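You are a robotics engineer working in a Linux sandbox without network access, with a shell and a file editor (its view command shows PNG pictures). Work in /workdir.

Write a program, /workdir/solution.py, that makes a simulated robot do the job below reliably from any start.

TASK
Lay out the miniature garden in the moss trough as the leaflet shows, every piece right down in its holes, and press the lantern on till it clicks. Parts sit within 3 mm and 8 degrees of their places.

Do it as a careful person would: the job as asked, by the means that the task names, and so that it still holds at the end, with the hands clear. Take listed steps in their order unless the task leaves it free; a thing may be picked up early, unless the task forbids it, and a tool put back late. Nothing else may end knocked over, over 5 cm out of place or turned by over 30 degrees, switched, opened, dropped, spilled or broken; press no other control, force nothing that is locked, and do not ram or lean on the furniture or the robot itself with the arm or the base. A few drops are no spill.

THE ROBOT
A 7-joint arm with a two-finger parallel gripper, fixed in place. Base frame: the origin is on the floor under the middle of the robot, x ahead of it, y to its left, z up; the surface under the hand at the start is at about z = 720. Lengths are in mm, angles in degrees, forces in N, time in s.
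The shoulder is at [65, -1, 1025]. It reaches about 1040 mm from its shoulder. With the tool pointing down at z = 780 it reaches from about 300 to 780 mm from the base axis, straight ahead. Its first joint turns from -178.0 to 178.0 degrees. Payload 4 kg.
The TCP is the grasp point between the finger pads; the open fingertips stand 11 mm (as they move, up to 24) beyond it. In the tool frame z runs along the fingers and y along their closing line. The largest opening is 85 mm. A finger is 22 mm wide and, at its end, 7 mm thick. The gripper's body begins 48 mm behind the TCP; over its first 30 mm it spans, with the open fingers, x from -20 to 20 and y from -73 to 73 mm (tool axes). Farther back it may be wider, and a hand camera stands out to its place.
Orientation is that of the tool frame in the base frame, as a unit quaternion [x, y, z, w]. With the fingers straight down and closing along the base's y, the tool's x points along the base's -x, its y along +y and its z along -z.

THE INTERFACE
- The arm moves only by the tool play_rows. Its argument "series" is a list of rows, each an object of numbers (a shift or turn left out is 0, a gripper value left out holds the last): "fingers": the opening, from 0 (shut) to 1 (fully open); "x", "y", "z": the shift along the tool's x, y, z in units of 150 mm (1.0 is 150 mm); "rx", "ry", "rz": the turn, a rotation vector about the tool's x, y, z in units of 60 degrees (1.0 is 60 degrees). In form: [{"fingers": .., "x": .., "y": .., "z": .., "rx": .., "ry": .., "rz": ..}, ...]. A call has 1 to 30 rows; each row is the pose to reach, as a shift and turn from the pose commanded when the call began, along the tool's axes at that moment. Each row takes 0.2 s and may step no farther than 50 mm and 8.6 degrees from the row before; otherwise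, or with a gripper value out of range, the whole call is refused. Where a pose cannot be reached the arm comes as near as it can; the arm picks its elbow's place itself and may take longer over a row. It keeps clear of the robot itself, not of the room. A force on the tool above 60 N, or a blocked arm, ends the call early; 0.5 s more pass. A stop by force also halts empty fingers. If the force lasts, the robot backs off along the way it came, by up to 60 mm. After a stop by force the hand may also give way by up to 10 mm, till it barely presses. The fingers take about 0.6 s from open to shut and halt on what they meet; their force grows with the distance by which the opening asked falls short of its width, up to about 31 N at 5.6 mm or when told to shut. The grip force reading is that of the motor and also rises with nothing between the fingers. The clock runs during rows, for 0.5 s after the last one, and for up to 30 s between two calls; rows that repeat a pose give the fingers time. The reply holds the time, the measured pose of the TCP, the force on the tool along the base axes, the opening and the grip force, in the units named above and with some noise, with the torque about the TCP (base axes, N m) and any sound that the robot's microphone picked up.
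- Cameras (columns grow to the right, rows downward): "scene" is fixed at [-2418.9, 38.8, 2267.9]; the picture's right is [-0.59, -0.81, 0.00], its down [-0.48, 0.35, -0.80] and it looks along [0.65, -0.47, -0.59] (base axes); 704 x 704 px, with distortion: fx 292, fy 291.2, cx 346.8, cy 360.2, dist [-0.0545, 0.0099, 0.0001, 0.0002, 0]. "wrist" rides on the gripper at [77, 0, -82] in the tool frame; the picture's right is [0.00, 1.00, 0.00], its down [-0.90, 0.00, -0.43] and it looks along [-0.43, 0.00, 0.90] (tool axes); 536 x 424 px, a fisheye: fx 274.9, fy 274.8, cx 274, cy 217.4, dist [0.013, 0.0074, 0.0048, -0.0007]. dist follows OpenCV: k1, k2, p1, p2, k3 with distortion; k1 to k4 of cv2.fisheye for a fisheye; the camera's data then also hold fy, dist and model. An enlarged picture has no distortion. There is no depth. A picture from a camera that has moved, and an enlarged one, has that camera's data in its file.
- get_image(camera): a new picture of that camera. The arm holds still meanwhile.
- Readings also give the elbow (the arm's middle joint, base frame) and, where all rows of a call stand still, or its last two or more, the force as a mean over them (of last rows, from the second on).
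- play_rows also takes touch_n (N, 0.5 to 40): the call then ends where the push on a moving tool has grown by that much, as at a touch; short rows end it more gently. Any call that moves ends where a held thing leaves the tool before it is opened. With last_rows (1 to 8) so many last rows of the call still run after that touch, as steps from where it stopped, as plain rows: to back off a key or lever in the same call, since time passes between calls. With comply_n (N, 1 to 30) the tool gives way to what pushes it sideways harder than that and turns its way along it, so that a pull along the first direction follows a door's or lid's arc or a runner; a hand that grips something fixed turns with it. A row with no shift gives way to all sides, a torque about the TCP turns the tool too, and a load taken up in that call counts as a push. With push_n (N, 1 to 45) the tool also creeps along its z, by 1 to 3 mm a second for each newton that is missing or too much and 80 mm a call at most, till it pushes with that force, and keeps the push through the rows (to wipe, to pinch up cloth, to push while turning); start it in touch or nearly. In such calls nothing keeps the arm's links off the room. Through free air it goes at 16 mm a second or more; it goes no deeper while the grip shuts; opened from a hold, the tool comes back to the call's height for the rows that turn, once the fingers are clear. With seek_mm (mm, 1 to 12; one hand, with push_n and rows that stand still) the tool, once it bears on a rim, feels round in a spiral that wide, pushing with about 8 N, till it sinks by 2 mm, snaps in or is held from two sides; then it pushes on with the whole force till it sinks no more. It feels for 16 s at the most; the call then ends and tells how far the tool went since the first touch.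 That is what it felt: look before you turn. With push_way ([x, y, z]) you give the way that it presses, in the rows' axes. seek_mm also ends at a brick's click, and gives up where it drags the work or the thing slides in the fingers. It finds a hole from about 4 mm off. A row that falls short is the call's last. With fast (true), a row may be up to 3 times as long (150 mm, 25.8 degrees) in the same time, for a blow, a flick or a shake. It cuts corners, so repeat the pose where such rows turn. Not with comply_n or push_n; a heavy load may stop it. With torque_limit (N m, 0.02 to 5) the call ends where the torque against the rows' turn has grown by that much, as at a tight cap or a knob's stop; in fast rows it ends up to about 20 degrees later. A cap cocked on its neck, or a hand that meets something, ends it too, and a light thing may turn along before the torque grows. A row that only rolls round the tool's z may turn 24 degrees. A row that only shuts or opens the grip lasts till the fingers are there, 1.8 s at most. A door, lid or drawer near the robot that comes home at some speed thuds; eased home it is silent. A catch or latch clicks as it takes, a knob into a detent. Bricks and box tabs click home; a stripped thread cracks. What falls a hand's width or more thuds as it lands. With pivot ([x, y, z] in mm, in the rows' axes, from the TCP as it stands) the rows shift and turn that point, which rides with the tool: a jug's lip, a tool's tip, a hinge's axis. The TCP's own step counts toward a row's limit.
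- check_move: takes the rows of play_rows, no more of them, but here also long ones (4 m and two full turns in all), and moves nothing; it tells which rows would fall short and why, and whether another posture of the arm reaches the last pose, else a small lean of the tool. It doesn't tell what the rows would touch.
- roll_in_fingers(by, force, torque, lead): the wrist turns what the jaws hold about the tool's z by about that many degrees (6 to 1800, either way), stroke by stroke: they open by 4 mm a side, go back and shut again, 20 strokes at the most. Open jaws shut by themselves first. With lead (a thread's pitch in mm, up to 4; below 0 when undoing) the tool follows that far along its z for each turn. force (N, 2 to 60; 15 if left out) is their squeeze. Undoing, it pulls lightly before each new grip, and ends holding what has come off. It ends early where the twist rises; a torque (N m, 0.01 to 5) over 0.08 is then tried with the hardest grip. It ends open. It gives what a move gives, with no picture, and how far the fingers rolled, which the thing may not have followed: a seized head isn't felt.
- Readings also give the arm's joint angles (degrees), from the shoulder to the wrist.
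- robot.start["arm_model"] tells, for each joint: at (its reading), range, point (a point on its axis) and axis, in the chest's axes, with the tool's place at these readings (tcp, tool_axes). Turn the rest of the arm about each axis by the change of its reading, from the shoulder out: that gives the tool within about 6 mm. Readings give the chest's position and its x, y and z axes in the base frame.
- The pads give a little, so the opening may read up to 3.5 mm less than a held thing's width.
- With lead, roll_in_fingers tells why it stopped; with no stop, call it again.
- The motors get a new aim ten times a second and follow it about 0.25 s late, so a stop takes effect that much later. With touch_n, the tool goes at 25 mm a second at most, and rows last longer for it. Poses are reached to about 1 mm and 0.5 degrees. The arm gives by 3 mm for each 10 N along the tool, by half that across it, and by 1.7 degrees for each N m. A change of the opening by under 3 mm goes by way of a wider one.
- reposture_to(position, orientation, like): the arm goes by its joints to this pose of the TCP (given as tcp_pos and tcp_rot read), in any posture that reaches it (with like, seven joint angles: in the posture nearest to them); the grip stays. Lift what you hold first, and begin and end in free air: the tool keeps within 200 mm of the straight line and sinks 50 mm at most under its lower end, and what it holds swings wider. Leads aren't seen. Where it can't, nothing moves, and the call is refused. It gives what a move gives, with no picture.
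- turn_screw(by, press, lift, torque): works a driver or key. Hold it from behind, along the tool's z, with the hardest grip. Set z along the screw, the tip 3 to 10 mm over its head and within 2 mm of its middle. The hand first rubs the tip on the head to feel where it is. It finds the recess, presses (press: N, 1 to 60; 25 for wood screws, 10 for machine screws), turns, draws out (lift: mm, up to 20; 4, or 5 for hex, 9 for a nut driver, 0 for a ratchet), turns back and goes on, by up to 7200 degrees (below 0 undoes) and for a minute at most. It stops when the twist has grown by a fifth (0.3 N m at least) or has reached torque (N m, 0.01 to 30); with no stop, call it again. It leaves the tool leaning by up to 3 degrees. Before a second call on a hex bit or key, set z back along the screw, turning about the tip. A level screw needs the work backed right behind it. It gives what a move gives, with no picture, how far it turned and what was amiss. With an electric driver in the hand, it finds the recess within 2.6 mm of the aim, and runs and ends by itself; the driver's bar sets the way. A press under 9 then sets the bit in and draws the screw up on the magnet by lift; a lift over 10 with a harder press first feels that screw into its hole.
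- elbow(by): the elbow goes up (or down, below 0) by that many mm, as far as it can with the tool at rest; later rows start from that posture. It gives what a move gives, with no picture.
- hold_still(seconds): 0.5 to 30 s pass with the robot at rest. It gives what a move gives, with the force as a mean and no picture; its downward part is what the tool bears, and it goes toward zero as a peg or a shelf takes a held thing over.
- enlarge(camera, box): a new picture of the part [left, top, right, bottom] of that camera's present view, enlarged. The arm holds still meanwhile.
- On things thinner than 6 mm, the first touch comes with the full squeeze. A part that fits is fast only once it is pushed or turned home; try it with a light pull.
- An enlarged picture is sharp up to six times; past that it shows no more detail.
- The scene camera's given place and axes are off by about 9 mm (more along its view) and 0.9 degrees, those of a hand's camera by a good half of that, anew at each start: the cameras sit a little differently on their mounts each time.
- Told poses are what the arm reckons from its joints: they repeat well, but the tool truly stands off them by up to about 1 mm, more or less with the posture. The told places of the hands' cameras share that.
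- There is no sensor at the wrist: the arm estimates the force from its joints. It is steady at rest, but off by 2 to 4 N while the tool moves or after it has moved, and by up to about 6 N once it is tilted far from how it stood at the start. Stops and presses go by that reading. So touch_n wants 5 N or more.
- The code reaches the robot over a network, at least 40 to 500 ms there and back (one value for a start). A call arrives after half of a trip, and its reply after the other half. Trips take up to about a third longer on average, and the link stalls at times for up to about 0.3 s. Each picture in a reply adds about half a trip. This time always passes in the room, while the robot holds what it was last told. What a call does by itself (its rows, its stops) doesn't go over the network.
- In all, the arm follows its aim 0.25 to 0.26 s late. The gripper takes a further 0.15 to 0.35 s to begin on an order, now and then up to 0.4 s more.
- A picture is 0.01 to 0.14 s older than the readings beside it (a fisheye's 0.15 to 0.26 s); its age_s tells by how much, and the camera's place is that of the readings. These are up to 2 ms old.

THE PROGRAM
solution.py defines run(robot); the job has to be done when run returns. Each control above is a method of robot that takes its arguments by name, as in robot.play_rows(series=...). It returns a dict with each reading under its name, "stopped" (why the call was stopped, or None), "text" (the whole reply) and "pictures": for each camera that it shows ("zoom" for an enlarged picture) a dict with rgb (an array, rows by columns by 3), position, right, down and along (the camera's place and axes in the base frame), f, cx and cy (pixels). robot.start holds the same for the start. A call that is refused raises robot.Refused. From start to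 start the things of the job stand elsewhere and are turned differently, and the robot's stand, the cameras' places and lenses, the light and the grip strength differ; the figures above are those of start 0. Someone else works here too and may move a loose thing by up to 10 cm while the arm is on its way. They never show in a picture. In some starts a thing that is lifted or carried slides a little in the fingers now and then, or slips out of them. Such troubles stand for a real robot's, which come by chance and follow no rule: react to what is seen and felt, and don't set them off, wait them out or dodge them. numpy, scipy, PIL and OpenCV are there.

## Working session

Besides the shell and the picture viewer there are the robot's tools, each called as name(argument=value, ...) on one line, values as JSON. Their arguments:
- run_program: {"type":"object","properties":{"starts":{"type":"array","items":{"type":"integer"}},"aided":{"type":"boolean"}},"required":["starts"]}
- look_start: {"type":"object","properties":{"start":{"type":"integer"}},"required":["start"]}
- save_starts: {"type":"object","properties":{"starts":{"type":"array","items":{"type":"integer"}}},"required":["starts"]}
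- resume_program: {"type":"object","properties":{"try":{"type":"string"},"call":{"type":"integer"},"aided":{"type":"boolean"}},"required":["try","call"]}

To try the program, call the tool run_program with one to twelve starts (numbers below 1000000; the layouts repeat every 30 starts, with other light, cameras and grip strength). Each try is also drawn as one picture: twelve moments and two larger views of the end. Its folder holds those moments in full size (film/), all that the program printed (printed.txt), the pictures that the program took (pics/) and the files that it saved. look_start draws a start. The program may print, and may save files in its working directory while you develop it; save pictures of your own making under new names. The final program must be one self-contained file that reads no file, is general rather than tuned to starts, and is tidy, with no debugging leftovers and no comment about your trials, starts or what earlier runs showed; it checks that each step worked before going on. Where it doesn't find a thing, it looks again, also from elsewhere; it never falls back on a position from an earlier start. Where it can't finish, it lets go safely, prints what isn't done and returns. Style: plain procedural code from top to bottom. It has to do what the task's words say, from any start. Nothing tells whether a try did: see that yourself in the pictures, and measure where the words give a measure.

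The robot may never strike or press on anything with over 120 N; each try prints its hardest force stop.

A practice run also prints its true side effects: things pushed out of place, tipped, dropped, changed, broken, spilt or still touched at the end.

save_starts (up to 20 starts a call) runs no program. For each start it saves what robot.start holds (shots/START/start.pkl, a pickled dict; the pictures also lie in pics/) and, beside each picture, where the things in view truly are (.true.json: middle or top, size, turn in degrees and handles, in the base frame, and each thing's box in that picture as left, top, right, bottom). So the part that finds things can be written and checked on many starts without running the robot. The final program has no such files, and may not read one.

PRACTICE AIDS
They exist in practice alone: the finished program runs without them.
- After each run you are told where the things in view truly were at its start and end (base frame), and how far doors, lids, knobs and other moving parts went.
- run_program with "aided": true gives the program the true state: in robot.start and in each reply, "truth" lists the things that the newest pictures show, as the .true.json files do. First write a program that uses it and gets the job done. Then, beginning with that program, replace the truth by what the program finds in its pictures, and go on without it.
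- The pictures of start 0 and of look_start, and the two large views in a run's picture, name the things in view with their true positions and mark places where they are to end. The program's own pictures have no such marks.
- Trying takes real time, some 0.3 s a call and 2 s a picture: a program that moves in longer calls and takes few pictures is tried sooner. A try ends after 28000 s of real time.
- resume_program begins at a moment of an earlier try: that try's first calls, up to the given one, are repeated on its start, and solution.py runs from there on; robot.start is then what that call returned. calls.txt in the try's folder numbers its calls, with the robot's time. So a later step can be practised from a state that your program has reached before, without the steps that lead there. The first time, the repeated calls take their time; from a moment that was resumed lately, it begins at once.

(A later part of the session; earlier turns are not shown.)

run_program(starts=[6,5], aided=true)

```text
start 6: the program ran to its end; ended at 2084 s after 1330 calls; force stops 0; side effects: none; picture: runs/012_start6/film.png
truly, at the start (base frame, mm): model cottage middle [288.0, 350.0, 752.0], turned -112.0 degrees; stone well middle [872.0, 94.0, 741.0], turned -101.0 degrees; well canopy middle [656.0, 8.0, 738.0], turned -121.0 degrees; arched bridge middle [766.0, 33.0, 748.0], turned -127.0 degrees; model fir tree middle [454.0, 782.0, 734.0], turned 139.0 degrees; garden seat middle [178.0, 474.0, 732.0], turned 12.0 degrees; model lamp post middle [147.0, 559.0, 750.0], turned -174.0 degrees; picket fence middle [733.0, 104.0, 752.0], turned -45.0 degrees; picket fence middle [694.0, 65.0, 752.0], turned -45.0 degrees; picket fence middle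 [625.0, 134.0, 752.0], turned -45.0 degrees; spotted toadstool middle [499.0, 195.0, 752.0], turned 39.0 degrees; spotted toadstool middle [540.0, 74.0, 742.0], turned -115.0 degrees; thatched roof middle [462.0, 687.0, 739.0], turned 56.0 degrees; brick chimney middle [320.0, 447.0, 751.0], turned -45.0 degrees; post lantern middle [358.0, 475.0, 758.0], turned 70.0 degrees; kitchen scale tare button middle [119.0, 777.0, 899.0], slid to -0.0 (shut 0.0, open 2.0)
truly, at the end (base frame, mm): model cottage middle [501.0, 451.0, 775.0], turned -45.0 degrees; stone well middle [630.0, 328.0, 764.0], turned -167.0 degrees; well canopy middle [630.0, 328.0, 785.0], turned 136.0 degrees; arched bridge middle [543.0, 332.0, 768.0], turned 135.0 degrees; model fir tree middle [559.0, 407.0, 793.0], turned 151.0 degrees; garden seat middle [449.0, 410.0, 769.0], turned -45.0 degrees; model lamp post middle [492.0, 372.0, 780.0], turned 85.0 degrees; picket fence middle [418.0, 376.0, 770.0], turned 134.0 degrees; picket fence middle [461.0, 332.0, 770.0], turned -46.0 degrees; picket fence middle [551.0, 242.0, 770.0], turned 135.0 degrees; spotted toadstool middle [606.0, 270.0, 772.0], turned -162.0 degrees; spotted toadstool middle [564.0, 282.0, 772.0], turned -99.0 degrees; thatched roof middle [462.0, 687.0, 739.0], turned 56.0 degrees; brick chimney middle [320.0, 447.0, 751.0], turned -45.0 degrees; post lantern middle [492.0, 372.0, 816.0], turned -35.0 degrees; moss trough middle [532.0, 355.0, 746.0], turned -45.0 degrees
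truly, parts that move: kitchen scale tare button slides from 0 (shut) to 2 (open) mm: -0 at the start, -0 to -0 on the way, -0 at the end
fir: the fingers did not close on it as planned
lantern: the arm finds no way there
lantern: the arm stopped short (None)
toadstool: the arm stopped short (None)
toadstool: it has shifted too far in the fingers
seat: it has shifted too far in the fingers

start 5: the program ran to its end; ended at 4307 s after 2470 calls; force stops 0; side effects: mg post on the floor; mg lantern on the floor; picture: runs/012_start5/film.png
truly, at the start (base frame, mm): model cottage middle [334.0, 744.0, 757.0], turned -45.0 degrees; stone well middle [641.0, 443.0, 746.0], turned -45.0 degrees; well canopy middle [557.0, 158.0, 755.0], turned -20.0 degrees; arched bridge middle [482.0, 237.0, 737.0], turned -156.0 degrees; model fir tree middle [341.0, 865.0, 763.0], turned -97.0 degrees; garden seat middle [41.0, 722.0, 739.0], turned -106.0 degrees; model lamp post middle [121.0, 653.0, 760.0], turned -146.0 degrees; picket fence middle [627.0, 281.0, 752.0], turned -45.0 degrees; picket fence middle [588.0, 242.0, 752.0], turned -45.0 degrees; picket fence middle [519.0, 311.0, 752.0], turned -45.0 degrees; spotted toadstool middle [375.0, 401.0, 752.0], turned -156.0 degrees; spotted toadstool middle [262.0, 506.0, 752.0], turned -12.0 degrees; thatched roof middle [164.0, 536.0, 739.0], turned 55.0 degrees; brick chimney middle [213.0, 624.0, 751.0], turned -45.0 degrees; post lantern middle [150.0, 680.0, 758.0], turned -94.0 degrees
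truly, at the end (base frame, mm): model cottage middle [394.0, 626.0, 775.0], turned -44.0 degrees; stone well middle [524.0, 504.0, 764.0], turned 81.0 degrees; well canopy middle [523.0, 504.0, 785.0], turned 136.0 degrees; arched bridge middle [437.0, 507.0, 768.0], turned -45.0 degrees; model fir tree middle [452.0, 583.0, 793.0], turned 92.0 degrees; garden seat middle [341.0, 585.0, 769.0], turned -44.0 degrees; picket fence middle [310.0, 551.0, 770.0], turned -45.0 degrees; picket fence middle [355.0, 507.0, 770.0], turned -45.0 degrees; picket fence middle [446.0, 417.0, 770.0], turned -45.0 degrees; spotted toadstool middle [458.0, 458.0, 772.0], turned 95.0 degrees; spotted toadstool middle [500.0, 445.0, 772.0], turned -16.0 degrees; thatched roof middle [164.0, 536.0, 739.0], turned 55.0 degrees; moss trough middle [425.0, 530.0, 746.0], turned -45.0 degrees; miniature garden board middle [426.0, 532.0, 732.0], turned -45.0 degrees; miniature garden leaflet middle [756.0, 599.0, 853.0], turned -46.0 degrees
cottage: it does not go into its holes
cottage: it does not go into its holes
cottage: the arm stopped short (None)
cottage: the arm stopped short (None)
well: it does not go into its holes
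well: it does not go into its holes
canopy: the arm stopped short (None)
bridge: it is not where it was
fir: the fingers did not close on it as planned
fir: the arm stopped short (None)
fir: the fingers did not close on it as planned
fir: the fingers did not close on it as planned
fir: the fingers did not close on it as planned
fir: it has shifted too far in the fingers
lantern: the arm stopped short (None)
lantern: the arm stopped short (None)
lantern: the arm stopped short (None)
lantern: the arm stopped short (None)
lantern: the arm stopped short (None)
lantern: the arm stopped short (None)
lantern: the arm finds no way there
lantern: it is nowhere to be seen
lantern: it is nowhere to be seen
toadstool: the arm finds no way there
toadstool: the arm finds no way there
toadstool: there is no room to grip it
toadstool: there is no room to grip it
toadstool: there is no room to grip it
toadstool: there is no room to grip it
toadstool: there is no room to grip it
toadstool: it has shifted too far in the fingers
fence: the arm stopped short (None)
```

```bash
cd /workdir; grep -v "  spot" runs/012_start6/log.txt | cut -c1-200 | head -60; tail -1 runs/012_start6/log.txt runs/012_start5/log.txt 2>/dev/null || (tail -n1 runs/012_start6/log.txt; tail -n1 runs/012_start5/log.txt)
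```

```text
[  29 c19 v6] elbow 55.13 [-19.1, 48.9, -53.0, 87.4, 8.0, 51.7, 16.1]
[  31 c20 v6]   now [-1.1, 38.8, -17.9, 88.1, -25.0, 55.1, 42.5]
[  35 c23 v7] calibrated 6 [-2.6 -0.3 10.9  0.1  0.   0.1 -4.6 -3.3 -0.1 -0.3] 0.18 [532.1 354.9  -0.1] [  0.    0.  -45.3]
[  44 c32 v10] elbow 25.41 [-6.4, 23.5, -66.2, 125.5, -9.7, 21.1, 78.1]
[  46 c33 v10]   now [11.2, 14.6, -40.4, 126.0, -40.3, 27.3, 108.0]
[ 102 c87 v28] elbow 36.61 [0.9, 38.1, -50.6, 96.1, 22.5, 30.1, -13.7]
[ 104 c88 v28]   now [16.5, 30.4, -23.6, 96.7, -14.6, 29.2, 17.3]
[ 112 c97 v31] tent (([137.2, 305. , 720. ]), 6.000000000000002) [-0.  0.]
[ 142 c107 v34] inspect cottage True 0.85 0.66 at [-168. -177.  752.] tilt 13 err [ 0.1 -0.3  0.2] true tilt 13
[ 142 c107 v34] plan cottage tilt 13 total 0.2 pick 0.0 own 0.0 leave 0.2 togo 0.0 w 40.6 lean 2 -> 15 final depth 16 short 0
[ 142 c108 v34] CHECK would fall short: row 21, 22, 23, 24, 25 (row 21: joint 5, 7 at its end (1 is at the shoulder); short by 2.0 mm and 41.0 degrees; another posture of the arm reaches the last pose
[ 142 c109 v34] CHECK would fall short: row 9, 10, 11, 12, 13, 14, 15, 16, 17, 18, 19, 20, 21, 22, 23, 24 (row 9: joint 6, 7 at its end (1 is at the shoulder); short by 6.0 mm and 7.0 degrees; another
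[ 142 c109 v34] no direct route [24.2, 22.6, 6.2, 127.8, -59.8, 42.3, -134.2] [[ 57.  32.   0. 107.   1.  43.  10.]]
[ 142 c110 v34] CHECK would fall short: row 24, 25, 26, 27, 28, 29, 30 (row 24: joint 6, 7 at its end (1 is at the shoulder); short by 3.0 mm and 134.0 degrees; another posture of the arm reaches the 
[ 142 c111 v34] CHECK would fall short: row 8, 9, 10, 11, 12, 13, 14, 15, 16, 17, 18, 19, 20, 21, 22 (row 8: joint 6, 7 at its end (1 is at the shoulder); short by 5.0 mm and 4.0 degrees; another post
[ 160 c117 v35]    close loose 0.94 0.72 tight 0.94 0.72 (([-0.1, -0.1, -0.6]), ([0. , 0.1, 0.2])) (([-0.1, -0.1, -0.3]), ([-0. ,  0. ,  0.1]))
[ 166 c120 v35]    grip 40.0 40.6 40.8 [0.1, -1.7, 0.7]
[ 171 c124 v36]    close loose 0.76 0.74 tight 0.75 0.73 (([ 0.2, -0. ,  0.9]), ([ 0.3, -0. ,  0.4])) (([ 0.2, -0.1,  0.5]), ([0.3, 0.2, 0.5]))
[ 171 c124 v36]    in hand at [-89.  45. 811.] tilt 0 err [-0.5 -0.1  0.9] true tilt 0
[ 171 c124 v36]    target [-0.2 -0.3  0. ] -0.05 [180. 153.]
[ 172 c126 v37]    close loose 0.73 0.74 tight 0.73 0.74 (([ 0. , -0. ,  0.3]), ([-0. , -0.2, -0.1])) (([ 0. , -0. ,  0.1]), ([-0. , -0.1, -0. ]))
[ 172 c126 v37]    in hand at [-90.  46. 793.] tilt 0 err [0.4 0.1 1.3] true tilt 0
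[ 172 c126 v37]    target [-0.1 -0.1  0. ] -0.06 [130. 112.]
[ 178 c128 v37]    lower [-0.2  0.2  2.9] [1.0, -0.6, 0.9] stopped in row 17: the force on the tool changed by as much as was asked; the commanded pose now lies on the row's line, as far along as the 
[ 193 c139 v40] inspect cottage True 0.75 0.67 at [-90.  46. 776.] tilt 0 err [0.5 0.2 0.6] true tilt 0
[ 193 c139 v40] plan cottage tilt 0 total 0.1 pick 0.0 own 0.0 leave 0.0 togo 0.0 w 50.8 lean 0 -> 0 final depth 16 short 0
[ 193 c139 v40] elbow 106.37 [-15.0, 65.3, -64.7, 82.2, 17.6, 51.0, 17.6]
[ 197 c140 v40]   now [7.7, 47.9, -13.7, 83.1, -37.9, 57.9, 58.0]
[ 199 c143 v41]    close loose 0.72 0.70 tight 0.79 0.77 (([-0.4, -1.3, -2. ]), ([1.1, 2.5, 0.3])) (([ 0.1, -0. , -0.3]), ([-0.3,  0.1,  0.1]))
[ 205 c146 v41]    grip 49.9 50.8 40.4 [-0.2, -1.7, 0.7]
[ 209 c150 v42]    close loose 0.82 0.71 tight 0.82 0.71 (([0.4, 0.1, 0.5]), ([-0.2, -0.5, -0.1])) (([0.3, 0.1, 0.3]), ([-0. , -0.5,  0. ]))
[ 209 c150 v42]    in hand at [-89.  45. 810.] tilt 0 err [ 0.1 -0.7  1.2] true tilt 0
[ 209 c150 v42]    target [-0.3 -0.7  0. ] 0.12 [102.  86.]
[ 210 c152 v43]    close loose 0.79 0.71 tight 0.79 0.71 (([ 0.2, -0. ,  0.2]), ([-0.4, -0.1, -0.2])) (([ 0.1, -0. ,  0.1]), ([-0.3, -0.1, -0. ]))
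[ 210 c152 v43]    in hand at [-90.  45. 793.] tilt 0 err [0.5 0.1 1. ] true tilt 0
[ 210 c152 v43]    target [-0.3 -0.8  0.1] 0.05 [88. 75.]
[ 216 c154 v43]    lower [0.3 0.3 2.9] [0.8, 0.9, 0.8] stopped in row 17: the force on the tool changed by as much as was asked; the commanded pose now lies on the row's line, as far along as the tool
[ 229 c165 v46] inspect cottage True 0.75 0.66 at [-90.  45. 776.] tilt 0 err [ 0.2 -0.2  1. ] true tilt 0
[ 229 c165 v46] plan cottage tilt 0 total 0.1 pick 0.0 own 0.0 leave 0.0 togo 0.0 w 50.8 lean 0 -> 0 final depth 16 short 0
[ 229 c165 v46] elbow 48.38 [-11.6, 49.2, -46.6, 99.9, -13.0, 29.8, 28.5]
[ 232 c166 v46]   now [8.3, 40.1, -12.6, 100.8, -52.2, 42.3, 60.3]
[ 234 c169 v47]    close loose 0.78 0.78 tight 0.78 0.78 (([ 0.2, -0.3, -0.3]), ([-0.5,  0.1,  0.1])) (([ 0.1, -0.3, -0.2]), ([-0.4,  0. ,  0.2]))
[ 241 c172 v47]    grip 49.9 50.8 40.3 [-0.2, -0.5, 3.7]
[ 244 c176 v48]    close loose 0.83 0.72 tight 0.81 0.71 (([0.3, 0.5, 1.1]), ([-0. , -0.5,  0.7])) (([0.2, 0.5, 0.7]), ([ 0.1, -0.4,  0.7]))
[ 244 c176 v48]    in hand at [-90.  45. 811.] tilt 1 err [0.5 0.5 0.6] true tilt 1
[ 244 c176 v48]    target [-0.2 -0.7  0.1] 0.02 [102.  88.]
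[ 246 c178 v49]    close loose 0.79 0.72 tight 0.79 0.71 (([ 0.1, -0. ,  0.3]), ([-0.3,  0.1, -0.1])) (([ 0.1, -0. ,  0.2]), ([-0.2,  0.1, -0. ]))
[ 246 c178 v49]    in hand at [-90.  45. 793.] tilt 0 err [-0.3 -0.1  0.6] true tilt 0
[ 246 c178 v49]    target [-0.3 -0.6  0.1] 0.0 [88. 74.]
[ 251 c180 v49]    lower [-0.2  0.1  3. ] [-0.5, -1.2, 1.9] stopped in row 17: the force on the tool changed by as much as was asked; the commanded pose now lies on the row's line, as far along as the
[ 252 c182 v50]    close loose 0.81 0.71 tight 0.81 0.71 (([ 0.1, -0. ,  0.1]), ([-0.2,  0.1, -0.1])) (([ 0.1, -0. ,  0.1]), ([-0.2,  0.1, -0.1]))
[ 252 c182 v50]    in hand at [-90.  44. 792.] tilt 0 err [0.2 0.1 0.2] true tilt 0
[ 252 c182 v50]    target [-0.2 -0.5  0.1] 0.02 [89. 76.]
[ 258 c184 v50]    lower [-0.4  0.3  2.9] [0.4, 0.1, 1.4] stopped in row 17: the force on the tool changed by as much as was asked; the commanded pose now lies on the row's line, as far along as the t
[ 272 c195 v53] inspect cottage True 0.75 0.66 at [-91.  46. 776.] tilt 0 err [ 0.4 -0.5  0.7] true tilt 0
[ 272 c195 v53] plan cottage tilt 0 total 0.1 pick 0.0 own 0.0 leave 0.0 togo 0.0 w 50.8 lean 0 -> 0 final depth 16 short 0
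[ 278 c198 v54]    close loose 0.71 0.70 tight 0.79 0.78 (([-0.2, -1. , -1.9]), ([0.4, 2.6, 0.3])) (([ 0.1,  0.2, -0.3]), ([-0.3,  0.2, -0.1]))
[ 284 c201 v54]    grip 49.9 50.8 40.2 [0.2, 0.2, 1.5]
[ 288 c205 v55]    close loose 0.83 0.72 tight 0.83 0.71 (([0.4, 0.2, 0.1]), ([-0.3, -0.5,  0.1])) (([0.3, 0.2, 0.1]), ([-0.1, -0.5,  0.3]))
[ 288 c205 v55]    in hand at [-90.  45. 812.] tilt 1 err [ 0.4 -0.1  0.7] true tilt 1
[2084 c1330 v305] END real 2253 cpu 92
[4307 c2470 v544] END real 3983 cpu 158
```

```bash
cd /workdir && f(){ grep -v "  spot\|CHECK\|elbow\|  now\|in hand at\|  target\|  close\|no direct" $1 | sed 's/stopped in row \([0-9]*\): the force on the tool changed.*/TOUCH\1/; s/ true tilt/ tt/' | cut -c1-175; }; f runs/012_start6/log.txt | awk '/inspect canopy/{p=1} p' | head -100
```

```text
[ 886 c604 v148] inspect canopy True 0.63 0.65 at [ 334. -156.  738.] tilt 74 err [ 0.5  0.2 -0.5] tt 74
[ 886 c604 v148] plan canopy tilt 74 total 7.1 pick 4.0 own 1.6 leave 1.5 togo 0.0 w 56.0 lean 45 -> 30 final depth 12 short 0
[ 901 c611 v149]    grip 56.0 56.0 39.9 [2.1, -1.4, -0.4]
[ 918 c620 v151]    lower [-0.3  1.   0.9] [0.3, 1.1, 2.5] TOUCH14
[ 933 c631 v154] inspect canopy True 0.68 0.69 at [ 88.  51. 786.] tilt 0 err [-0.  -0.1  0.6] tt 0
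[ 933 c631 v154] PLACED canopy [-0.1  0.7  0.2] 0.58
[1030 c704 v178] inspect bridge True 0.30 0.68 at [394. -60. 748.] tilt 1 err [ 0.2  0.1 -0.2] tt 0
[1030 c704 v178] plan bridge tilt 1 total 2.6 pick 0.5 own 2.0 leave 0.2 togo 0.0 w 24 lean 1 -> 0 final depth 12 short 0
[1044 c711 v179]    grip 24.0 24 40.8 [1.5, 0.1, 0.7]
[1057 c719 v181]    lower [-0.5  0.1  0.8] [1.0, -1.8, 1.0] TOUCH14
[1074 c731 v184] inspect bridge True 0.26 0.74 at [ 24.  -8. 768.] tilt 0 err [0.3 0.4 0.2] tt 0
[1074 c731 v184] PLACED bridge [0.3 0.1 0.7] 0.46
[1086 c740 v187] inspect fir True 0.63 0.68 at [-358.  245.  734.] tilt 104 err [ 0.3 -0.1 -0.5] tt 104
[1086 c740 v187] plan fir tilt 104 total 15.9 pick 0.8 own 0.8 leave 0.8 togo 12.5 w 36 lean 31 -> 31 [-255.  -50.  769.] depth 0 short 0
[1104 c747 v188]    grip 34.9 36 41.4 [0.8, 0.2, 2.8]
[1120 c758 v189]    lower [-0.2  0.7  0.3] [-2.1, -2.7, 0.5] None 0
[1135 c769 v192] inspect fir True 0.67 0.74 at [-285.  -79.  758.] tilt 105 err [ 0.8  0.5 -0.5] tt 104
[1135 c769 v192] plan fir tilt 105 total 7.7 pick 4.0 own 1.6 leave 2.1 togo 0.0 w 30 lean 60 -> 45 final depth 12 short 0
[1154 c776 v193]    grip 32.6 30 40.3 [0.1, 0.3, 0.1]
[1154 c776 v193] SETBACK fir the fingers did not close on it as planned
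[1180 c789 v196] inspect fir True 0.67 0.74 at [-284.  -80.  758.] tilt 105 err [ 0.5  0.3 -0.4] tt 104
[1180 c789 v196] plan fir tilt 105 total 8.0 pick 4.3 own 1.6 leave 2.1 togo 0.0 w 30 lean 60 -> 45 final depth 12 short 0
[1208 c802 v197]    grip 32.3 30 40.9 [2.2, -0.3, -0.1]
[1224 c811 v199]    lower [-0.2  0.3  0.6] [-1.1, 0.7, 3.2] TOUCH14
[1246 c823 v202] inspect fir True 0.66 0.67 at [-17.  56. 793.] tilt 0 err [ 0.9 -0.  -0.1] tt 0
[1246 c823 v202] PLACED fir [ 0.7 -0.2 -0. ] 0.17
[1262 c833 v205] inspect post True 0.62 0.67 at [-415. -130.  750.] tilt 0 err [0.4 0.1 0.1] tt 0
[1262 c833 v205] plan post tilt 0 total 0.1 pick 0.0 own 0.0 leave 0.0 togo 0.0 w 12 lean 0 -> 0 final depth 12 short 0
[1275 c839 v206]    grip 12.2 12 40.6 [0.0, -0.2, 0.1]
[1288 c847 v208]    lower [-0.   0.2  1. ] [-1.2, -1.2, 0.8] TOUCH14
[1304 c859 v211] inspect post True 0.37 0.76 at [-39. -16. 780.] tilt 0 err [ 0.3 -0.4  0.1] tt 0
[1304 c859 v211] PLACED post [ 0.6 -0.1  0.5] 0.14
[1320 c869 v214] inspect lantern True 0.67 0.77 at [-208.  -39.  758.] tilt 0 err [-0.1  0.2  0.3] tt 0
[1320 c869 v214] plan lantern tilt 0 total 0.1 pick 0.0 own 0.0 leave 0.1 togo 0.0 w 19 lean 0 -> 0 final depth 8 short 0
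[1332 c876 v215]    grip 18.9 19 40.7 [1.0, -0.5, 1.4]
[1337 c886 v215] SETBACK lantern the arm finds no way there
[1386 c919 v221] inspect lantern True 0.72 0.77 at [ -50. -156.  734.] tilt 0 err [0.3 0.9 0.2] tt 0
[1386 c919 v221] plan lantern tilt 0 total 1.0 pick 0.4 own 0.5 leave 0.1 togo 0.0 w 19 lean 0 -> 0 final depth 8 short 0
[1398 c925 v222]    grip 18.9 19 41.4 [-0.9, -0.8, 0.8]
[1411 c933 v224]    lower [0.2 0.2 0.2] [-0.6, -0.4, 5.6] None 0
[1414 c934 v224]    lower [-0.2  2.5 -0.3] [-1.6, -2.2, 20.4] None 0
[1417 c936 v224] SETBACK lantern the arm stopped short (None)
[1432 c947 v227] inspect lantern True 0.55 0.78 at [-39. -16. 816.] tilt 0 err [0.9 0.3 0.3] tt 0
[1432 c947 v227] PLACED lantern [ 0.5 -0.2  0.4] 0.15
[1443 c956 v230] inspect toadstool True 0.62 0.69 at [  91. -135.  753.] tilt 0 err [0.6 0.6 0.4] tt 0
[1443 c956 v230] plan toadstool tilt 0 total 0.1 pick 0.0 own 0.0 leave 0.0 togo 0.0 w 24.4 lean 0 -> 0 final depth 12 short 0
[1459 c963 v231]    grip 24.3 24.4 40.8 [1.0, -1.7, 2.0]
[1474 c972 v233]    lower [0.2 0.8 0.8] [-1.4, -0.6, 4.8] None 0
[1495 c984 v236] inspect toadstool True 0.63 0.74 at [113.  -7. 773.] tilt 0 err [ 0.6 -0.2  0.6] tt 0
[1495 c984 v236] PLACED toadstool [0.9 0.7 0.7] 0.39
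[1512 c995 v239] inspect toadstool True 0.62 0.71 at [ 206. -193.  742.] tilt 158 err [0.6 0.5 0.3] tt 157
[1512 c995 v239] plan toadstool tilt 158 total 22.0 pick 4.1 own 2.0 leave 5.6 togo 9.3 w 24.4 lean 31 -> 55 [-300.  -95.  747.] depth 0 short 0
[1524 c999 v239] SETBACK toadstool the arm stopped short (None)
[1564 c1021 v242] inspect toadstool True 0.62 0.70 at [ 206. -193.  742.] tilt 158 err [0.4 0.2 0.2] tt 157
[1564 c1021 v242] plan toadstool tilt 158 total 22.8 pick 4.9 own 2.0 leave 5.6 togo 9.3 w 24.4 lean 31 -> 55 [-300.  -95.  747.] depth 0 short 0
[1578 c1027 v243]    grip 25.0 24.4 41.0 [0.4, 0.1, 2.3]
[1588 c1032 v244]    searched in hand -0.12 0.73
[1588 c1032 v244] SETBACK toadstool it has shifted too far in the fingers
[1627 c1061 v250] inspect toadstool True 0.72 0.73 at [-238.  -30.  754.] tilt 73 err [1.1 0.  0.5] tt 73
[1627 c1061 v250] plan toadstool tilt 73 total 4.1 pick 1.7 own 1.6 leave 0.8 togo 0.0 w 24.4 lean 43 -> 30 final depth 12 short 0
[1644 c1068 v251]    grip 25.0 24.4 40.9 [0.8, -0.9, 0.4]
[1666 c1082 v253]    lower [0.5 0.3 0.6] [1.7, 0.1, 1.1] TOUCH14
[1687 c1094 v256] inspect toadstool True 0.64 0.77 at [ 74. -28. 773.] tilt 0 err [0.1 0.5 0.7] tt 0
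[1687 c1094 v256] PLACED toadstool [ 0.4 -0.   0.9] 0.44
[1716 c1111 v259] inspect seat True 0.78 0.70 at [-333. -168.  732.] tilt 82 err [0.2 0.2 0.2] tt 82
[1716 c1111 v259] plan seat tilt 82 total 18.6 pick 4.3 own 2.7 leave 9.6 togo 0.0 w 40 lean 25 -> 60 final depth 8 short 4
[1727 c1117 v260]    grip 40.0 40 40.6 [2.0, -0.2, 0.6]
[1735 c1122 v261]    searched in hand -0.02 0.77
[1735 c1122 v261] SETBACK seat it has shifted too far in the fingers
[1783 c1154 v267] inspect seat True 0.70 0.73 at [-95.   0. 770.] tilt 83 err [ 0.5  0.3 -0.1] tt 84
[1783 c1154 v267] plan seat tilt 83 total 20.9 pick 0.7 own 1.2 leave 0.5 togo 17.5 w 40 lean 1 -> 1 [-272.  -67.  749.] depth 0 short 0
[1796 c1160 v268]    grip 40.0 40 41.2 [0.1, -2.0, 1.4]
[1806 c1166 v269]    lower [0.6 0.6 0.3] [-1.0, -1.7, 4.2] None 0
[1823 c1178 v272] inspect seat True 0.72 0.72 at [-284.  -79.  752.] tilt 84 err [ 0.8  0.7 -0.4] tt 84
[1823 c1178 v272] plan seat tilt 84 total 12.8 pick 4.7 own 3.8 leave 2.3 togo 0.0 w 40 lean 61 -> 23 final depth 8 short 4
[1842 c1185 v273]    grip 40.0 40 40.8 [0.0, 0.8, 0.8]
[1860 c1194 v275]    lower [ 0.1 -0.   0.1] [0.0, -0.3, 1.1] None 0
[1879 c1206 v278] inspect seat True 0.76 0.74 at [-97. -21. 769.] tilt 0 err [ 0.1 -0.3  0.4] tt 0
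[1879 c1206 v278] PLACED seat [ 0.5 -0.6  0.5] 0.43
[1896 c1217 v281] inspect fence True 0.71 0.54 at [320. -33. 753.] tilt 0 err [0.5 0.4 0.8] tt 0
[1896 c1217 v281] plan fence tilt 0 total 0.3 pick 0.1 own 0.0 leave 0.2 togo 0.0 w 4 lean 0 -> 0 final depth 12 short 0
[1910 c1225 v282]    grip 3.8 4 37.2 [1.1, -1.0, 1.2]
[1924 c1233 v284]    lower [ 0.  -0.   0.5] [-0.7, -0.3, 2.2] TOUCH14
[1947 c1247 v287] inspect fence True 0.86 0.61 at [-95. -66. 771.] tilt 0 err [0.2 0.2 1.1] tt 0
[1947 c1247 v287] PLACED fence [ 0.9 -0.1  0.8] 0.72
[1963 c1258 v290] inspect fence True 0.75 0.53 at [320. -88. 753.] tilt 0 err [0.3 0.4 0.9] tt 0
[1963 c1258 v290] plan fence tilt 0 total 1.4 pick 0.2 own 0.5 leave 0.7 togo 0.0 w 4 lean 15 -> 15 final depth 12 short 0
[1973 c1264 v291]    grip 3.8 4 36.5 [-0.3, -1.8, 1.9]
[1987 c1273 v293]    lower [ 0.2 -0.4  0.7] [-1.3, -2.6, 3.1] TOUCH14
[2004 c1287 v296] inspect fence True 0.84 0.60 at [-34. -66. 771.] tilt 0 err [-0.4  0.4  0.9] tt 0
[2004 c1287 v296] PLACED fence [-0.1 -0.2  0.7] 0.77
[2021 c1298 v299] inspect fence True 0.79 0.56 at [223. -89. 753.] tilt 0 err [0.3 0.6 0.5] tt 0
[2021 c1298 v299] plan fence tilt 0 total 0.3 pick 0.2 own 0.0 leave 0.2 togo 0.0 w 4 lean 0 -> 0 final depth 12 short 0
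[2050 c1310 v300]    grip 3.8 4 36.2 [0.2, -0.8, 1.3]
[2065 c1318 v302]    lower [-0.3 -0.4  0.5] [-1.5, -1.9, 0.5] TOUCH14
[2084 c1330 v305] inspect fence True 0.87 0.57 at [ 94. -66. 771.] tilt 0 err [0.8 0.3 0.9] tt 0
[2084 c1330 v305] PLACED fence [0.4 0.4 0.6] 0.24
[2084 c1330 v305] END real 2253 cpu 92
```

```bash
cd /workdir && sed -n '128p;933,936p' runs/012_start6/replies.txt | cut -c1-620; grep -i -c "click" runs/012_start*/replies.txt; grep -io "sound[^|]*\|heard[^|]*" runs/012_start*/replies.txt | sort | uniq -c;  f(){ grep -v "  spot\|CHECK\|elbow\|  now\|no direct" $1 | sed 's/stopped in row \([0-9]*\): the force on the tool changed.*/TOUCH\1/; s/ true tilt/ tt/' | cut -c1-330; }; f runs/012_start5/log.txt | grep -v "close\|in hand at" | head -30
```

```text
128 play_rows {'touch_n': 6} 17 t: 177.8 | tcp_pos: [498.7, 453.7, 803.5] | tcp_rot: [0.377, 0.917, -0.048, 0.123] | force: [1.0, -0.6, 0.9] | ft_torque: [-0.05, 0.28, 0.02] | finger_gap: 40.0 | gripper_force: 40.6 | joint angles: [48.3, 58.8, -11.7, 59.2, 27.3, 67.3, 68.9] | elbow: [302.9, 264.0, 1244.0] | joints allow a turn about the tool's z of: [280.0, -120.0] | chest position: [-0.1, -0.1, 1024.8] | chest axes: [[1.0, 0.0, 0.0], [0.0, 1.0, 0.0], [0.0, 0.0, 1.0]] | stopped in row 17: the force on the tool changed by as much as was asked; the commanded pose now lies on the row's line, as far along as the tool
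934 play_rows {'touch_n': 28} 10 t: 1413.5 | tcp_pos: [494.5, 374.3, 840.6] | tcp_rot: [0.924, -0.382, 0.003, -0.007] | force: [-1.6, -2.2, 20.4] | ft_torque: [0.03, 0.03, 0.23] | finger_gap: 18.9 | gripper_force: 40.5 | joint angles: [50.5, 46.8, 18.6, 76.4, -16.0, 58.6, -74.1] | elbow: [260.1, 234.1, 1312.0] | joints allow a turn about the tool's z of: [120.0, -300.0] | chest position: [-0.5, -0.4, 1024.8] | chest axes: [[1.0, 0.0, 0.0004], [0.0, 1.0, 0.0003], [-0.0004, -0.0003, 1.0]]
935 play_rows {} 1 t: 1415.2 | tcp_pos: [495.3, 374.8, 840.1] | tcp_rot: [0.924, -0.382, 0.002, -0.006] | force: [0.1, -0.8, 1.1] | mean force: [-0.16, -0.46, 1.34] | ft_torque: [-0.02, 0.07, 0.13] | finger_gap: 27.2 | gripper_force: 0.0 | joint angles: [50.4, 46.9, 18.6, 76.2, -15.9, 58.7, -74.1] | elbow: [261.0, 233.9, 1311.0] | joints allow a turn about the tool's z of: [120.0, -300.0] | chest position: [-0.1, -0.1, 1024.8] | chest axes: [[1.0, 0.0, 0.0], [0.0, 1.0, 0.0], [0.0, 0.0, 1.0]]
936 play_rows {} 8 t: 1417.4 | tcp_pos: [492.4, 372.4, 881.3] | tcp_rot: [0.924, -0.382, -0.002, -0.001] | force: [-0.5, -2.0, 0.0] | mean force: [-0.4, -2.08, -0.06] | ft_torque: [0.23, -0.1, -0.03] | finger_gap: 27.2 | gripper_force: 0.0 | joint angles: [50.5, 44.0, 19.2, 73.6, -14.8, 64.8, -75.0] | elbow: [251.0, 223.0, 1326.1] | joints allow a turn about the tool's z of: [120.0, -290.0] | chest position: [-0.1, -0.1, 1024.8] | chest axes: [[1.0, 0.0, 0.0], [0.0, 1.0, 0.0], [0.0, 0.0, 1.0]]
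937 play_rows {} 1 t: 1418.5 | tcp_pos: [492.4, 372.4, 881.3] | tcp_rot: [0.924, -0.382, -0.002, -0.001] | force: [-0.6, -2.2, 0.0] | mean force: [-0.56, -2.09, 0.03] | ft_torque: [0.31, -0.12, -0.06] | finger_gap: 35.2 | gripper_force: 0.0 | joint angles: [50.5, 44.0, 19.2, 73.6, -14.8, 64.8, -75.0] | elbow: [251.0, 223.0, 1326.1] | joints allow a turn about the tool's z of: [120.0, -290.0] | chest position: [-0.1, -0.1, 1024.8] | chest axes: [[1.0, 0.0, 0.0], [0.0, 1.0, 0.0], [0.0, 0.0, 1.0]]
runs/012_start5/replies.txt:0
runs/012_start6/replies.txt:0
      1 runs/012_start5/replies.txt:heard: snap 
      1 runs/012_start5/replies.txt:heard: thud
      2 runs/012_start5/replies.txt:heard: thud 
      1 runs/012_start5/replies.txt:heard: thud, thud
      1 runs/012_start6/replies.txt:heard: snap
      1 runs/012_start6/replies.txt:heard: thud
[  31 c22 v7] calibrated 6 [ 0.6 -1.3  5.8  0.  -0.1  0.5  1.5 -0.8  0.6  1.1] 0.31 [426.2 531.3   0.6] [  0.    0.  -45.4]
[ 117 c95 v31] tent (([185.5, 283. , 720. ]), -0.9999999999999998) [-0. -0.]
[ 141 c104 v34] inspect cottage True 0.86 0.69 at [-215.   83.  758.] tilt 0 err [ 0.6 -0.6  1.7] tt 0
[ 141 c104 v34] plan cottage tilt 0 total 0.7 pick 0.5 own 0.0 leave 0.2 togo 0.0 w 50.8 lean 15 -> 15 final depth 16 short 0
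[ 158 c111 v35]    grip 50.0 50.8 25.0 [-0.1, 1.0, 0.0]
[ 163 c115 v36]    target [-0.7 -1.   0. ] 0.29 [95. 77.]
[ 165 c117 v37]    target [-1.1 -0.9  0.2] 0.08 [115.  95.]
[ 171 c119 v37]    lower [-0.2  0.3  3. ] [-0.3, -0.3, 2.1] TOUCH17
[ 173 c121 v38]    target [-1.1 -0.9  0.2] 0.07 [149. 129.]
[ 178 c123 v38]    lower [ 0.3 -0.3  2.9] [-0.6, 0.6, 1.7] TOUCH17
[ 197 c136 v41] inspect cottage True 0.64 0.67 at [-90.  45. 776.] tilt 0 err [0.7 0.4 1.4] tt 0
[ 197 c136 v41] plan cottage tilt 0 total 0.1 pick 0.0 own 0.0 leave 0.0 togo 0.0 w 50.8 lean 0 -> 0 final depth 16 short 0
[ 210 c143 v42]    grip 50.0 50.8 24.9 [0.3, 1.2, 1.3]
[ 214 c147 v43]    target [-0.7 -0.9  0.1] 0.15 [103.  85.]
[ 216 c149 v44]    target [-0.5 -0.7  0.1] 0.08 [86. 73.]
[ 222 c151 v44]    lower [ 0.1 -0.   3.1] [-0.1, 0.5, 1.1] TOUCH17
[ 224 c153 v45]    target [-0.4 -0.8  0.1] 0.03 [85. 71.]
[ 230 c155 v45]    lower [0.1 0.3 3.2] [-0.1, 0.0, 1.1] TOUCH17
[ 232 c157 v46]    target [-0.3 -1.   0.2] 0.07 [87. 71.]
[ 238 c159 v46]    lower [-0.9  0.2  3. ] [1.3, -0.1, 0.6] TOUCH17
[ 238 c159 v46] SETBACK cottage it does not go into its holes
[ 261 c179 v52] inspect cottage True 0.71 0.69 at [-90.  45. 776.] tilt 0 err [1.  0.  1.9] tt 0
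[ 261 c179 v52] plan cottage tilt 0 total 0.2 pick 0.1 own 0.0 leave 0.0 togo 0.0 w 40.6 lean 0 -> 0 final depth 16 short 0
[ 275 c185 v53]    grip 40.0 40.6 24.8 [0.2, -0.4, 0.2]
[ 279 c189 v54]    target [-1.1 -0.7  0.3] 0.02 [227. 195.]
[ 281 c191 v55]    target [-1.3 -0.6  0.4] 0.06 [206. 178.]
[ 286 c193 v55]    lower [-0.5  0.2  3. ] [1.5, 0.6, 2.8] TOUCH16
[ 288 c195 v56]    target [-1.3 -0.7  0.4] 0.08 [205. 178.]
[ 294 c197 v56]    lower [-0.5  0.8  2.6] [0.6, 0.3, 0.1] TOUCH17
[ 312 c209 v59] inspect cottage True 0.73 0.62 at [-90.  45. 776.] tilt 0 err [ 1.  -0.7  1.4] tt 0
```

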